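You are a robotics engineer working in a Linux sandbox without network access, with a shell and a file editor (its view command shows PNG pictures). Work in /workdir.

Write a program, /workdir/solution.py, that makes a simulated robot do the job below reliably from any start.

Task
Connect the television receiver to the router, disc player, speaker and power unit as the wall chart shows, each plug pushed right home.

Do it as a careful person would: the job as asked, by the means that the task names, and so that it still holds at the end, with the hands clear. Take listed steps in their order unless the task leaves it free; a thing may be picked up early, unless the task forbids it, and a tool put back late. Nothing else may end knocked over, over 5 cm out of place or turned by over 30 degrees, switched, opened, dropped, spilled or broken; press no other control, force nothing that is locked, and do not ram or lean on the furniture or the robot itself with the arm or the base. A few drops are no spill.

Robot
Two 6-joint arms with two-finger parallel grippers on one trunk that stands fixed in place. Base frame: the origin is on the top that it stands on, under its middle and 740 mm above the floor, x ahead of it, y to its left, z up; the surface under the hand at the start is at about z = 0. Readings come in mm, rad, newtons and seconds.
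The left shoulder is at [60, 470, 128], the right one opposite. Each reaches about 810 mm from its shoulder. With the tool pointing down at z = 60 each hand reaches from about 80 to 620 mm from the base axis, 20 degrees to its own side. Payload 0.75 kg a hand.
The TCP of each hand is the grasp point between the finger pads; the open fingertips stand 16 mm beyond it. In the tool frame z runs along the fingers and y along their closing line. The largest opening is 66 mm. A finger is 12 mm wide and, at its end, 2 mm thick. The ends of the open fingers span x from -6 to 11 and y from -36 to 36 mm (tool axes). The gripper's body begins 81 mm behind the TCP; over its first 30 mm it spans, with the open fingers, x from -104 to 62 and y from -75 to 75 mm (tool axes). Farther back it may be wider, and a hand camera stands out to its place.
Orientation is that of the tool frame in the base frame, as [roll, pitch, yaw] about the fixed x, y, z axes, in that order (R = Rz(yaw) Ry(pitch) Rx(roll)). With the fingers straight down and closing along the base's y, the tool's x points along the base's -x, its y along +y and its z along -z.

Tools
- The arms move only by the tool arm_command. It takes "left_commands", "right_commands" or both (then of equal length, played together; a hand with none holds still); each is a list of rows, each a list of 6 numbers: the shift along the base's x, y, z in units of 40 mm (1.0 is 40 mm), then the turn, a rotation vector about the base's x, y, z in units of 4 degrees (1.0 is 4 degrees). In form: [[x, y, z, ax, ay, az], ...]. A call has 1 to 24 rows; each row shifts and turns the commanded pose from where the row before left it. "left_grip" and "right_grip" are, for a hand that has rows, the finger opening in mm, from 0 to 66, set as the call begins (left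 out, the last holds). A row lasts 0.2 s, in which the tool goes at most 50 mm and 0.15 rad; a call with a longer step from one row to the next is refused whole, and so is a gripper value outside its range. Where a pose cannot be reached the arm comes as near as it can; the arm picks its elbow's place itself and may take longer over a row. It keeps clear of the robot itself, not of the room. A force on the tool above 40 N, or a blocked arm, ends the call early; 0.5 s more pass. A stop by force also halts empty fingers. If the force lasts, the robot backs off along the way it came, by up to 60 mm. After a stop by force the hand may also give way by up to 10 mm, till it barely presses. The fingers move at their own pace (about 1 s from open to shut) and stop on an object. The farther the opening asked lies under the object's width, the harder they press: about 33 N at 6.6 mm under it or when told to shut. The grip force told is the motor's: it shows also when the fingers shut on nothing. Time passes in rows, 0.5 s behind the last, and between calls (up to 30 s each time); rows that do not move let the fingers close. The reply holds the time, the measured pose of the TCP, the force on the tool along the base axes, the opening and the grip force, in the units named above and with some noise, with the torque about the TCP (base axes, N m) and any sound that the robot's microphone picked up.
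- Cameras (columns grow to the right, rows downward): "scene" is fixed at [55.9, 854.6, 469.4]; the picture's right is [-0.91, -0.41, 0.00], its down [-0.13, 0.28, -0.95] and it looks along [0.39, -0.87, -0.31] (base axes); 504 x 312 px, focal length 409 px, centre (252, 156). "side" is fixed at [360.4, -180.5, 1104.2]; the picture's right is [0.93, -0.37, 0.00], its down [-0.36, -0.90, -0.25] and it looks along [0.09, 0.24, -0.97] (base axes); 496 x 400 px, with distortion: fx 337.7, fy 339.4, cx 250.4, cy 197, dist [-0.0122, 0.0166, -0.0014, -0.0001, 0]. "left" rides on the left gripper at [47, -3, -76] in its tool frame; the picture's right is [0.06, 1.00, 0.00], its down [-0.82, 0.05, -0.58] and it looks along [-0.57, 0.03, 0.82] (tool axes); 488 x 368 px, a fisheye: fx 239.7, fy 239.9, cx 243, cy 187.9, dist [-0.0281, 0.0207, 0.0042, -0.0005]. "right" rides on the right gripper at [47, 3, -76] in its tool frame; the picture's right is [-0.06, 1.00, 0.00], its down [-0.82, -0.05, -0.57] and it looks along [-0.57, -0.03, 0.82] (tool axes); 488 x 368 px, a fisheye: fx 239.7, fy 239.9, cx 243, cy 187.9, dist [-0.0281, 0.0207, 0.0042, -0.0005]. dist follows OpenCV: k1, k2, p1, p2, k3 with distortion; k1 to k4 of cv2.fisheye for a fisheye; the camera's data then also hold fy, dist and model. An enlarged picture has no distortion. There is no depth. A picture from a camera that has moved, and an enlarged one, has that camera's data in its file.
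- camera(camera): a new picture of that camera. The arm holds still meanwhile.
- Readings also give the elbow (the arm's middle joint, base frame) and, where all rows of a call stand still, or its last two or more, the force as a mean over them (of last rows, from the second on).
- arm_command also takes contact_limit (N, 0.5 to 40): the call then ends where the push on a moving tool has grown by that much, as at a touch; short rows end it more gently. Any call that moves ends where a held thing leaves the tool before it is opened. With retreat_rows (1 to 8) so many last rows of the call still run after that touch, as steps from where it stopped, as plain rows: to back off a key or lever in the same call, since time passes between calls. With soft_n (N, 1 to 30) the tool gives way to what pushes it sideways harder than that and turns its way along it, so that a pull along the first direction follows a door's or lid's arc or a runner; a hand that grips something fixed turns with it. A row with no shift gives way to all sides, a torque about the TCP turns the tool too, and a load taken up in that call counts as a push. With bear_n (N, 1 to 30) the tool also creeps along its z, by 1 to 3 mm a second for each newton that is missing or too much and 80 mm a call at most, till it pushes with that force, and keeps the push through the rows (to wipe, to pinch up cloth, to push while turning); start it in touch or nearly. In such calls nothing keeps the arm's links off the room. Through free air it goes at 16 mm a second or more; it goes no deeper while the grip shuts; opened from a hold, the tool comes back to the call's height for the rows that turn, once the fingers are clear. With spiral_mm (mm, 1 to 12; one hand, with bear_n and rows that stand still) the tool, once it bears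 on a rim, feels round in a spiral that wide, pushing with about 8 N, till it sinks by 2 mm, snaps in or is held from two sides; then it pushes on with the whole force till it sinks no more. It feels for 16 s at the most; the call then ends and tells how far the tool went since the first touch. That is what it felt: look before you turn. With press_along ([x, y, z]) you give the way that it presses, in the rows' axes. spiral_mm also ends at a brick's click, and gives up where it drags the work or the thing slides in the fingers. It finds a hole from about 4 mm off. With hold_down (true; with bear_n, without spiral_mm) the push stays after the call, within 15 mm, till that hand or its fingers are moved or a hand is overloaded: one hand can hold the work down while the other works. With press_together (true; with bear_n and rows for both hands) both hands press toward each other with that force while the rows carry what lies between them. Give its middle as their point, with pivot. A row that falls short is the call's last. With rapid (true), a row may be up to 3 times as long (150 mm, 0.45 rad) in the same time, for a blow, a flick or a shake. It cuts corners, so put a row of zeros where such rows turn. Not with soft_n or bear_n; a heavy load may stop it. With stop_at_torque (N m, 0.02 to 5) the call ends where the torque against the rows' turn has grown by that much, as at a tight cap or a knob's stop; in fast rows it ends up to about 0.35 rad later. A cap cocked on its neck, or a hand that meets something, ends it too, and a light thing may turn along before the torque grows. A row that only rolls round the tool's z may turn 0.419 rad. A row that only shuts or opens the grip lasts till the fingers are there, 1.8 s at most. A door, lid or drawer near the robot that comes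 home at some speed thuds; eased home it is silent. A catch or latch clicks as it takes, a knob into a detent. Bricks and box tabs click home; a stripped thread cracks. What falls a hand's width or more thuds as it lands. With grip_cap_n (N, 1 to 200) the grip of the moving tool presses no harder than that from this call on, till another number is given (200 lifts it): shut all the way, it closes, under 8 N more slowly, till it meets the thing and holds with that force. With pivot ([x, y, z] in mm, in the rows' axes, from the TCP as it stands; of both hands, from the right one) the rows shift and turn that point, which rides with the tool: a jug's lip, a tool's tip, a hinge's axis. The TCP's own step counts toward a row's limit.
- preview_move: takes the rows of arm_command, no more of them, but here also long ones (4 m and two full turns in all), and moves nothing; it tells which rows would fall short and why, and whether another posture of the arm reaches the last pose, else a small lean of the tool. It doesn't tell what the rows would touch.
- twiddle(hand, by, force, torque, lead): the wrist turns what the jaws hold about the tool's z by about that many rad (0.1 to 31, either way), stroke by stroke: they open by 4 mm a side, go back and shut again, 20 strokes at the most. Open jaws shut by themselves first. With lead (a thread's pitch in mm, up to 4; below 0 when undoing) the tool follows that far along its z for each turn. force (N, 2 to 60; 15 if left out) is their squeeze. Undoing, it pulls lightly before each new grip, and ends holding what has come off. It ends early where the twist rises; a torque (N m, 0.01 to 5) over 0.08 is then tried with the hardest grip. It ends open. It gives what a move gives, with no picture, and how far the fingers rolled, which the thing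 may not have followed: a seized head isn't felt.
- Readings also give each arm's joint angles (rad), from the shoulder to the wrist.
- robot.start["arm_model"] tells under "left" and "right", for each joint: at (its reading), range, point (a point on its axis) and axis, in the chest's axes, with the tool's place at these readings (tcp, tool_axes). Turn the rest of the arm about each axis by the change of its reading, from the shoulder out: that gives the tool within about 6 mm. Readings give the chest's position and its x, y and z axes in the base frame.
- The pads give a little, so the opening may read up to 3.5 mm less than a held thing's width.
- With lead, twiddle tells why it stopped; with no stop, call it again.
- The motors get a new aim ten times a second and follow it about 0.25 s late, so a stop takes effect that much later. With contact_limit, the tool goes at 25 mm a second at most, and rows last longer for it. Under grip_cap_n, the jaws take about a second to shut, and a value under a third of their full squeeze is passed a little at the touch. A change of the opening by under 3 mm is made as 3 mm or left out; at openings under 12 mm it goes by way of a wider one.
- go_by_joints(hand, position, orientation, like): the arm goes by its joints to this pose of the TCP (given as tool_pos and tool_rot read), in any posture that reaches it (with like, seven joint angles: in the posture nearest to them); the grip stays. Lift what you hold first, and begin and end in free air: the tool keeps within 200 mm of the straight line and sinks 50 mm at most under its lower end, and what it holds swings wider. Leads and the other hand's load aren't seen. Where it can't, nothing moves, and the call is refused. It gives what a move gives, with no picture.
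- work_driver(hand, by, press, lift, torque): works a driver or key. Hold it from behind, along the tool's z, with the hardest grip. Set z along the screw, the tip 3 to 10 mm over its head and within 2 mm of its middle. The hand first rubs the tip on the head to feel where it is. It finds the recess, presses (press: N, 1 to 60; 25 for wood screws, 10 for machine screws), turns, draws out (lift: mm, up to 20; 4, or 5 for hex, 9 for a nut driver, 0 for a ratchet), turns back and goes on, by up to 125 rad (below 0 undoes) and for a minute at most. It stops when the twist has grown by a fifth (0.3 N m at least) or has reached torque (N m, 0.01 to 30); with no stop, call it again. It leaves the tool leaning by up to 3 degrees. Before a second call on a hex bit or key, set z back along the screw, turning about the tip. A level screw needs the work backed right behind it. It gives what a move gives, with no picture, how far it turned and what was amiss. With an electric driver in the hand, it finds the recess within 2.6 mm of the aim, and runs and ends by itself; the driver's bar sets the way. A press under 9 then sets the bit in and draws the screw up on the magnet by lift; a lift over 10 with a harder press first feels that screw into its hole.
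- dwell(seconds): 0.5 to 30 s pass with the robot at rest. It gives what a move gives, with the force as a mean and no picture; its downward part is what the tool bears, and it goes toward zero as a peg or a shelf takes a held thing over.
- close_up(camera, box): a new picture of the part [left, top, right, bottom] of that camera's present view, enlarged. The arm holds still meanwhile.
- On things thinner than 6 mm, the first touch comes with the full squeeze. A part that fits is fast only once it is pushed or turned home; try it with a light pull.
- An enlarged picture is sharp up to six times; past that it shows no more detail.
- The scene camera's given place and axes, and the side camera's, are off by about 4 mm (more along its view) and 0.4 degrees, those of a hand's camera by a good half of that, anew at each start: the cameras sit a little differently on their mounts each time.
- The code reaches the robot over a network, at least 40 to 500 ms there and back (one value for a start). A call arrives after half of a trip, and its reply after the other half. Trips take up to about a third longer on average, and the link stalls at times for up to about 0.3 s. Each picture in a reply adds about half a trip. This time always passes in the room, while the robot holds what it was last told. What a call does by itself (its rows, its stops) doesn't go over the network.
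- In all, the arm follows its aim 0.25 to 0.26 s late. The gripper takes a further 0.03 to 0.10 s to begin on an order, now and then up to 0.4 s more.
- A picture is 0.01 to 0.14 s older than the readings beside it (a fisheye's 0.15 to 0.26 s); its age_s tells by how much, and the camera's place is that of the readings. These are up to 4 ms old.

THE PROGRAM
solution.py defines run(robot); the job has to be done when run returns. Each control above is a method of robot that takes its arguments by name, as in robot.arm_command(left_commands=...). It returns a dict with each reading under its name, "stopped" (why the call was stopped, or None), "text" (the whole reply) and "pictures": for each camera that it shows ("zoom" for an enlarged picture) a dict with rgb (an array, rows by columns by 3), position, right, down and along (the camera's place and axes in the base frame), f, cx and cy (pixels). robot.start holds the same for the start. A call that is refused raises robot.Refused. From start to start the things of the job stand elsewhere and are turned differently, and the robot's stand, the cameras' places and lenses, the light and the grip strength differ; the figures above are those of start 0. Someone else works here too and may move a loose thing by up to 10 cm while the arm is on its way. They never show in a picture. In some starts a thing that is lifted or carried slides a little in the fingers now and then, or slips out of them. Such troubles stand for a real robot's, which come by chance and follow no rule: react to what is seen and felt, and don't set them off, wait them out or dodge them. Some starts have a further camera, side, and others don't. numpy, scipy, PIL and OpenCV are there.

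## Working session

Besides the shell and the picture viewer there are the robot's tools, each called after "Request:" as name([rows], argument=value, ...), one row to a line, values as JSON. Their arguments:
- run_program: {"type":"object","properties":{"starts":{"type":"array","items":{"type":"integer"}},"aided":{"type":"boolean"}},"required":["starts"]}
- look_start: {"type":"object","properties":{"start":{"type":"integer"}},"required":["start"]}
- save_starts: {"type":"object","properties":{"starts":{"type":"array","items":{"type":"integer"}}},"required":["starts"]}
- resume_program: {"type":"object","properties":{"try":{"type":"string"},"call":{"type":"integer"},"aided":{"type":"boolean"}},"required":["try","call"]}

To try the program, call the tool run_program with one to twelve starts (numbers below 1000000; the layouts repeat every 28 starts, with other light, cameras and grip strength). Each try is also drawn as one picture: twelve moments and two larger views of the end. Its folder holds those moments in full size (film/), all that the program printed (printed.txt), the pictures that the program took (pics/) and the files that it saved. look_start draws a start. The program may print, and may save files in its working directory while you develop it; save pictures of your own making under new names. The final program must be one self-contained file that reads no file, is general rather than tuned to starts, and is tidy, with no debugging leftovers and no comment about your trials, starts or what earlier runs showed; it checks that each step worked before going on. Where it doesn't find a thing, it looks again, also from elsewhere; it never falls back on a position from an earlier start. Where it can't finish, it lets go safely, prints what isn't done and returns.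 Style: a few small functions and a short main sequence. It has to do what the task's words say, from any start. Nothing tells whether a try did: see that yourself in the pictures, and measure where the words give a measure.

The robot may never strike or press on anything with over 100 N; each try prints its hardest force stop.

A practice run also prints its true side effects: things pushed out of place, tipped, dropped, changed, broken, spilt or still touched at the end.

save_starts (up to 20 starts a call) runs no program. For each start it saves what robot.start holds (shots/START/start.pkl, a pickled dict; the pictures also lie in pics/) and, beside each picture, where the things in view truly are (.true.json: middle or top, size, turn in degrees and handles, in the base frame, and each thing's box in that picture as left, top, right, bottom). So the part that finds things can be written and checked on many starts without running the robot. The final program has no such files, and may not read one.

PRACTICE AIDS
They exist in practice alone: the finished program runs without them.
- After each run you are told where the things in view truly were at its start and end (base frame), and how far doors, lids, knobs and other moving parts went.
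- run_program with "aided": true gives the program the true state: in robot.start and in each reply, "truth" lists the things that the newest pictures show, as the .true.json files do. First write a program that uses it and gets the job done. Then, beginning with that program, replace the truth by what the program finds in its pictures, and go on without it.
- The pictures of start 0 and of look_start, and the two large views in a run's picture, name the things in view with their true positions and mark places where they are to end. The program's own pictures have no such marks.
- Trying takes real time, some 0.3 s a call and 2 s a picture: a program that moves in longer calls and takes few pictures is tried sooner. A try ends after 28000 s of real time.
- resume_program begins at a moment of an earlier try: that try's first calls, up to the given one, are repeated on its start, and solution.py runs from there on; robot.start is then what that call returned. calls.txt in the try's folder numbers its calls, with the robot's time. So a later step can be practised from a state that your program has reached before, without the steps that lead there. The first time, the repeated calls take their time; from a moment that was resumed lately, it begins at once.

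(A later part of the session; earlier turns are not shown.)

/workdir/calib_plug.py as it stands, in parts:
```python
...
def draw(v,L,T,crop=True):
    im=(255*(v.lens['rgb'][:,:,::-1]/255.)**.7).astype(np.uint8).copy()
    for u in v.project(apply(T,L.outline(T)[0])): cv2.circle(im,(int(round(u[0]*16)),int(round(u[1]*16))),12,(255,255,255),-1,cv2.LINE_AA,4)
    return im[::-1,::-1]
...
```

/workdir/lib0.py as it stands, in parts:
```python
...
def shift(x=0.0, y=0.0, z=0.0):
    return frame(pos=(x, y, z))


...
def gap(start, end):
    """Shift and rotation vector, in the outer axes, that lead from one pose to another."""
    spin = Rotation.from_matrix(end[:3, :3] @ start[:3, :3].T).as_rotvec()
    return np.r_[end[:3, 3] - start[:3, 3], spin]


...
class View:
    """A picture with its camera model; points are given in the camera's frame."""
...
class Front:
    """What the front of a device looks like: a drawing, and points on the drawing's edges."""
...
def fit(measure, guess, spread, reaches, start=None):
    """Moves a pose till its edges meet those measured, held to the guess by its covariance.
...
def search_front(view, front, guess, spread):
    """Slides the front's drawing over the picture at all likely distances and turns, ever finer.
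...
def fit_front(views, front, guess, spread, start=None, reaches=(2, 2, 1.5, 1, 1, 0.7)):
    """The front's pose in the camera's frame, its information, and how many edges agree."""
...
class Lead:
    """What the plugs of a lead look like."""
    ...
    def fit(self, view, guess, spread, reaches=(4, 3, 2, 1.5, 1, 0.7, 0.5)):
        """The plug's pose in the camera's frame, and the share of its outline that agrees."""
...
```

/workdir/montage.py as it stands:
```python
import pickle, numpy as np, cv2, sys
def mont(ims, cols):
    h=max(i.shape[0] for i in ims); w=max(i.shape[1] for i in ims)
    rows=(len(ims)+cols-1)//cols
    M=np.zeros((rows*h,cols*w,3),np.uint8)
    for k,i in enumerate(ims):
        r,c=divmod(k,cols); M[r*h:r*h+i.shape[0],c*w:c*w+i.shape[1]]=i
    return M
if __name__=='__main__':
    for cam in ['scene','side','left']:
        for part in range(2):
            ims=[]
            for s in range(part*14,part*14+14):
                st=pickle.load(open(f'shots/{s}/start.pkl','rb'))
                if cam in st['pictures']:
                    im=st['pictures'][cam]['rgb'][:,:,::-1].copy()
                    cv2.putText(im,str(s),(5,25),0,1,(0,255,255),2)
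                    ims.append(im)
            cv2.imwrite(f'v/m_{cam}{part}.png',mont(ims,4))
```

```bash
cd /workdir; cat $(ls -d runs/* | tail -1)/printed.txt | cut -c1-200
```

```text
== network
 hover fit 0.73 [-3.4 -1.2 -1.8 -0.2 -0.4 -0.3]
 down [ 0.2  1.4 -0.4 -0.2  0.1  0.5] [-0.5 -0.6  3.9]
 gripped 13.0 [-1.2  0.  -0.5 -0.2  0.2  0.4]
 held fit 0.57 [ 1.  -1.1  0.3 -0.   0.3 -0.1] in tool [-12.9  -1.1  24.8]
  creep [-11.9   0.1  -1.1   0.3  -0.1   0.2]
 held fit 0.55 [ 0.2 -0.  -1.   0.1 -0.1  0.1] in tool [-12.5  -1.1  25.7]
  creep [-3.8  0.3 -0.1 -0.   0.1 -0.1]
  creep [-2.4  0.2 -0.  -0.1  0.1  0.3]
  creep [-3.1 -0.1  0.6  0.1 -0.2 -0. ]
 truth ([468.0, 362.0, 45.0], 0.0, 90)
  push 0 [-0.  -1.6  0.2 -0.2  0.3 -0.2] [-5.9  1.3  0.5] [] 
  push 0 [ 2.4 -0.7 -0.2 -0.1  0.3 -0.1] [-5.   2.3  1.6] [] 
  push 0 [ 4.2 -0.3 -0.1 -0.2  0.3 -0. ] [-9.6  2.5  2.6] [] 
  push 0 [ 5.3 -0.1 -0.2 -0.1  0.3  0. ] [-11.9   3.5   4.8] [] 
  push 3 [ 8.1  0.2 -0.1 -0.1  0.3  0.1] [-10.8   2.7   4. ] [] 
  push 3 [ 9.1 -0.  -0.3 -0.1  0.4  0. ] [-17.5   4.8   5.5] [] 
  push 6 [11.7 -0.3 -0.3  0.   0.3 -0. ] [-14.8   3.8   4.1] [] 
  push 6 [14.3 -0.1 -0.1 -0.1  0.2  0.1] [-14.9   3.6   4.7] ['heard: snap'] 
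 truth ([486.0, 361.0, 45.0], 1.0, 90)
 truth ([486.0, 361.0, 45.0], 1.0, 90)
== video
 hover fit 0.75 [-2.2 -0.5 -1.3 -0.   0.7  0. ]
 down [-0.6  0.1  1.3 -0.3 -0.2  0.3] [-0.9 -0.7  7.4]
 gripped 18.7 [-1.  -0.8  1.5 -0.2 -0.3 -0.1]
 held fit 0.68 [ 0.4 -1.9 -0.4 -0.3  0.2 -1.1] in tool [-11.4  -1.9  26.8]
  creep [-13.4  -1.4  -0.8   0.1  -0.   -0.3]
 held fit 0.6 [-0.7  0.6  0.4  0.1  0.   0.2] in tool [-11.2  -1.3  26. ]
  creep [-2.8  2.8 -0.1  0.2  0.2  0. ]
  creep [-2.2 -1.3 -0.4 -0.1  0.   0.1]
  creep [-4.1  0.1 -1.1  0.1 -0.1  0.1]
 truth ([470.0, 28.0, 44.0], 0.0, 91)
  push 0 [-1.8  0.7 -0.   0.1 -0.1  0.2] [-4.9  8.1  0.4] [] 
  push 0 [-0.2 -0.2  0.  -0.  -0.1  0.1] [-6.   8.2  0.1] [] 
  push 0 [ 0.2 -1.   0.2 -0.1 -0.   0. ] [-5.5  9.3  0.7] [] 
  push 3 [ 0.7 -0.8 -0.   0.2  0.2 -0.1] [-8.9  8.7  0.3] [] 
  push 6 [ 2.5  0.1 -0.3  0.2  0.2 -0.1] [-11.3   9.1   0.6] [] 
  push 6 [ 3.5  0.  -0.2  0.2  0.3  0.2] [-14.1  12.1   0.9] [] 
  push 9 [ 4.3 -0.1 -0.2 -0.   0.5  0.4] [-11.8   1.7   2.7] [] 
  push 12 [ 5.2  0.3 -0.3  0.   0.4  0.2] [-18.3   7.6   1.1] [] 
  push 15 [ 9.2  0.6 -0.3 -0.1  0.4 -0.3] [-15.    4.2  -2.2] ['heard: snap'] 
 truth ([484.0, 28.0, 45.0], 0.0, 90)
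 truth ([484.0, 28.0, 45.0], 0.0, 90)
== audio
 hover fit 0.72 [-4.6 -0.6 -0.6 -0.2 -0.6 -0.2]
 down [ 0.4 -1.2  0.9  0.   0.4  0. ] [-4.6 -4.7  3.4]
 gripped 10.4 [ 1.2 -0.7  1.   0.2  0.3  0.1]
 held fit 0.48 [-0.9  0.1 -0.1 -0.   0.2 -0.4] in tool [-10.3   0.1  23.7]
  creep [-12.    1.6  -1.9  -0.1   0.2   0.2]
 held fit 0.48 [-0.3 -0.6 -0.3 -0.   0.4 -0. ] in tool [-10.   -0.5  23.7]
  creep [-3.3 -0.3 -0.6  0.2 -0.1 -0. ]
  creep [-3.2  0.9  0.4 -0.1  0.  -0.1]
  creep [-3.6 -0.4  0.3  0.1 -0.1  0.2]
 truth ([471.0, -192.0, 45.0], 1.0, 90)
  push 0 [ 0.1  0.3  0.6  0.1  0.  -0.3] [-3.9 -3.4  1.7] [] 
  push 0 [ 1.3 -0.1  0.7  0.2  0.1 -0.4] [-7.4 -5.9  2.9] [] 
  push 0 [ 2.4  0.1  0.6  0.2  0.2 -0.4] [-10.1  -6.9   4.2] [] 
  push 3 [ 5.4  0.1  0.6 -0.1  0.3 -0.2] [-9.1 -5.6  2.5] [] 
  push 3 [ 6.8  0.   0.5  0.3  0.3 -0.5] [-14.4  -8.2   5.8] [] 
  push 3 [ 7.6  0.1 -0.2  0.3  0.5 -0.6] [-16.8  -9.7   6.1] [] 
  push 6 [ 7.8  0.  -0.2  0.3  0.6 -0.5] [-17.9  -6.    6. ] [] 
  push 9 [10.9  0.1  0.2  0.1  0.1 -0.4] [-12.7  -4.    2.5] ['heard: snap'] 
 truth ([485.0, -192.0, 45.0], 0.0, 91)
 truth ([485.0, -192.0, 45.0], 0.0, 90)
== power
 hover fit 0.72 [-4.2 -0.3 -1.9 -0.6 -1.   0.3]
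 down [ 0.1 -0.5  1.2  0.1  0.2 -0.6] [-4.2 -5.7  1.2]
 gripped 11.5 [ 0.8  0.2  1.   0.2  0.1 -0.5]
 held fit 0.49 [-0.5 -0.2  1.  -0.2  0.4 -0.5] in tool [-11.2  -0.2  24.6]
  creep [-12.3   0.2  -0.7  -0.1   0.4  -0.1]
 held fit 0.48 [-0.1 -0.1 -0.1  0.   0.3 -0.2] in tool [-11.1  -0.3  24.6]
  creep [-3.7  0.1 -0.1 -0.1 -0.1 -0.2]
  creep [-2.5  0.1  0.1 -0.  -0.1 -0. ]
  creep [-4.  -0.1 -0.6  0.2 -0.2  0.4]
 truth ([427.0, -284.0, 44.0], 0.0, 90)
  push 0 [-1.2  1.9 -0.6  0.4  0.5 -0.1] [-4.6 -3.4  0.4] [] 
  push 0 [ 0.6  1.8 -0.5  0.4  0.6  0. ] [-5.5 -3.6  0.9] [] 
  push 0 [ 0.7  1.7 -1.6  0.4  0.6 -0.1] [-10.9  -5.1   3.2] [] 
  push 3 [ 2.5  0.8 -2.   0.3  0.8 -0.3] [-9.8 -2.2  1.3] [] 
  push 3 [ 3.4  0.8 -1.9  0.3  0.8 -0.3] [-13.3  -5.2   2.7] [] 
  push 6 [ 4.7  0.6 -2.   0.3  0.9 -0.4] [-13.5  -3.8   1.4] [] 
  push 6 [ 5.1  0.8 -2.   0.3  0.9 -0.5] [-13.5  -4.    2.3] [] 
  push 9 [ 8.6 -0.4 -1.9  0.1  0.6 -0.5] [-11.7  -4.4  -2.6] [] 
  push 9 [13.7 -2.5 -1.   0.1  0.5 -0.8] [-12.4  -3.5   1.1] [] 
  push 7 [17.5 -1.7 -0.9 -0.   0.4 -0.7] [-14.2  -3.5   2.8] [] 
  push 5 [19.6 -1.  -1.   0.1  0.5 -0.6] [-12.5  -4.9   0.6] [] 
  push 5 [21.7 -0.4 -1.1  0.1  0.5 -0.6] [-10.4  -4.    1.6] [] 
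  push 5 [23.   0.2 -1.1 -0.   0.5 -0.5] [-12.1  -4.2   1.5] [] 
  push 5 [24.3  0.4 -1.1  0.2  0.4 -0.5] [-13.3  -3.8   4.5] [] 
  push 5 [25.6  0.7 -1.   0.1  0.4 -0.5] [-13.5  -4.5   2.8] [] 
  push 5 [27.3  1.4 -1.2  0.1  0.3 -0.4] [-13.1  -3.9   3.3] [] 
  push 5 [28.5  1.6 -1.3  0.1  0.5 -0.4] [-13.1  -3.9   0.9] [] 
  push 8 [31.4  1.6 -1.3 -0.1  0.7  0. ] [-12.   -3.2   2.1] [] 
  push 8 [34.8  0.4 -1.3  0.   0.4 -0.3] [-11.4  -3.7   1.2] [] 
  push 8 [39.4 -0.4 -1.3  0.1  0.3 -0.6] [-13.   -4.3   0.3] [] 
  push 6 [41.7  0.3 -1.3  0.   0.5 -0.7] [-13.4  -4.2   1.7] [] 
  push 6 [44.   0.7 -1.6  0.   0.5 -0.7] [-14.1  -3.1   2. ] [] 
  push 6 [46.5  1.1 -1.6  0.1  0.5 -0.5] [-13.6  -3.    3.4] [] 
  push 6 [48.3  1.4 -1.4  0.1  0.5 -0.5] [-13.9  -3.7   2.9] [] 
  push 6 [49.6  1.8 -1.6  0.2  0.5 -0.7] [-17.2  -5.2   4. ] [] 
  push 6 [49.7  1.8 -1.6  0.3  0.6 -0.9] [-21.1  -5.1   5.5] [] 
  push 9 [50.   1.8 -1.6  0.1  0.8 -0.4] [-22.   -5.7   5.2] [] 
  push 12 [50.7  1.3 -1.7  0.4  0.9 -0.8] [-23.2  -4.    4.5] [] 
  push 15 [50.9  1.2 -1.7  0.2  0.9 -0.8] [-29.2  -6.1   6.5] [] 
  push 18 [54.7  0.8 -1.4  0.1  0.8 -0.2] [-22.6  -3.7   2.4] ['heard: snap'] 
 truth ([485.0, -282.0, 44.0], -1.0, 94)
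 truth ([484.0, -283.0, 44.0], -1.0, 94)
```

```bash
cd /workdir; cat > geo.py <<'E'
import glob
from calib_plug import *
import lib0
ims=[]
for run,jobs in (('016',{'network':('router',0,499,362),'video':('receiver',22.5,499,5),'audio':('speaker',0,499,-192),'power':('power unit',0,498,-284)}),('013',{'network':('receiver',112.5,499,5),'video':('disc player',-40,499,238),'power':('receiver',-112.5,499,5)})):
    L=pickle.load(open(glob.glob(f'runs/{run}_*/log.pkl')[0],'rb'))
    for l in L:
        if l[0]=='after' and l[1] in jobs:
            dev,y,x0,y0=jobs[l[1]]; v=View(l[2]); F=Front(dev); g=inv(v.pose)@shift(x0,y0); sp=np.diag([8,8,8,.04,.04,.04])**2
            sc,T=search_front(v,F,g,sp); T,info,sup=fit_front([v],F,g,sp*4,T)
            lead=Lead(l[1]); S=T@shift(0,y,44)
            P,sh=lead.fit(v,S,np.diag([4,2,2,.03,.05,.03])**2)
            print(l[1],round(sc,2),round(sup),round(sh,2),gap(np.eye(4),inv(S)@P)*[1,1,1,57,57,57])
            P2,sh=lead.fit(v,S,np.diag([4,.01,.01,.03,.05,.03])**2); print('    ',round(sh,2),gap(np.eye(4),inv(S)@P2)*[1,1,1,57,57,57])
            if run=='016': ims.append(cv2.resize(draw(v,lead,P)[130:330,130:330],None,fx=2,fy=2))
        if l[0] in('hover',) and run=='016': ims.append(np.ascontiguousarray(draw(View(l[2]),Lead(l[1]),l[3])[44:444,44:444]))
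        if l[0] in('held',) and run=='016' and len(ims)%3==1: ims.append(cv2.resize(draw(View(l[2]),Lead(l[1]),l[3])[50:300,120:370],(400,400)))
cv2.imwrite('v/a.png',mont([ims[i] for k in range(3) for i in range(k,12,3)],4))
E
python geo.py
```

```text
network 0.5 423 0.73 [ 1.78 -0.08 -1.35  0.35 -0.    0.5 ]
     0.73 [-0.07  0.   -0.    0.52  1.15  0.84]
video 0.43 936 0.75 [ 0.41  0.45 -0.43  0.13  0.74  0.33]
     0.69 [-0.26  0.    0.   -0.64  1.2  -0.41]
audio 0.58 314 0.72 [-2.96  0.23  1.37 -0.13  0.09  0.01]
     0.72 [-0.9   0.    0.    0.32 -1.92 -0.14]
power 0.55 374 0.76 [-0.72  0.25 -0.05 -0.36 -3.37 -1.38]
     0.75 [-0.81  0.    0.01 -0.45 -3.36 -1.93]
network 0.28 618 0.74 [ 1.32 -0.12 -0.81  0.29  0.09  0.21]
     0.73 [ 0.27 -0.   -0.    1.24  0.87  0.6 ]
video 0.54 887 0.74 [ 1.23 -0.02 -0.9   0.3   0.31  0.2 ]
     0.75 [-0.18  0.   -0.    0.29  1.32  0.41]
power 0.21 512 0.76 [-2.15  0.22  0.27 -0.12 -2.56 -0.94]
     0.75 [-1.77  0.    0.   -0.89 -2.93 -1.34]
```

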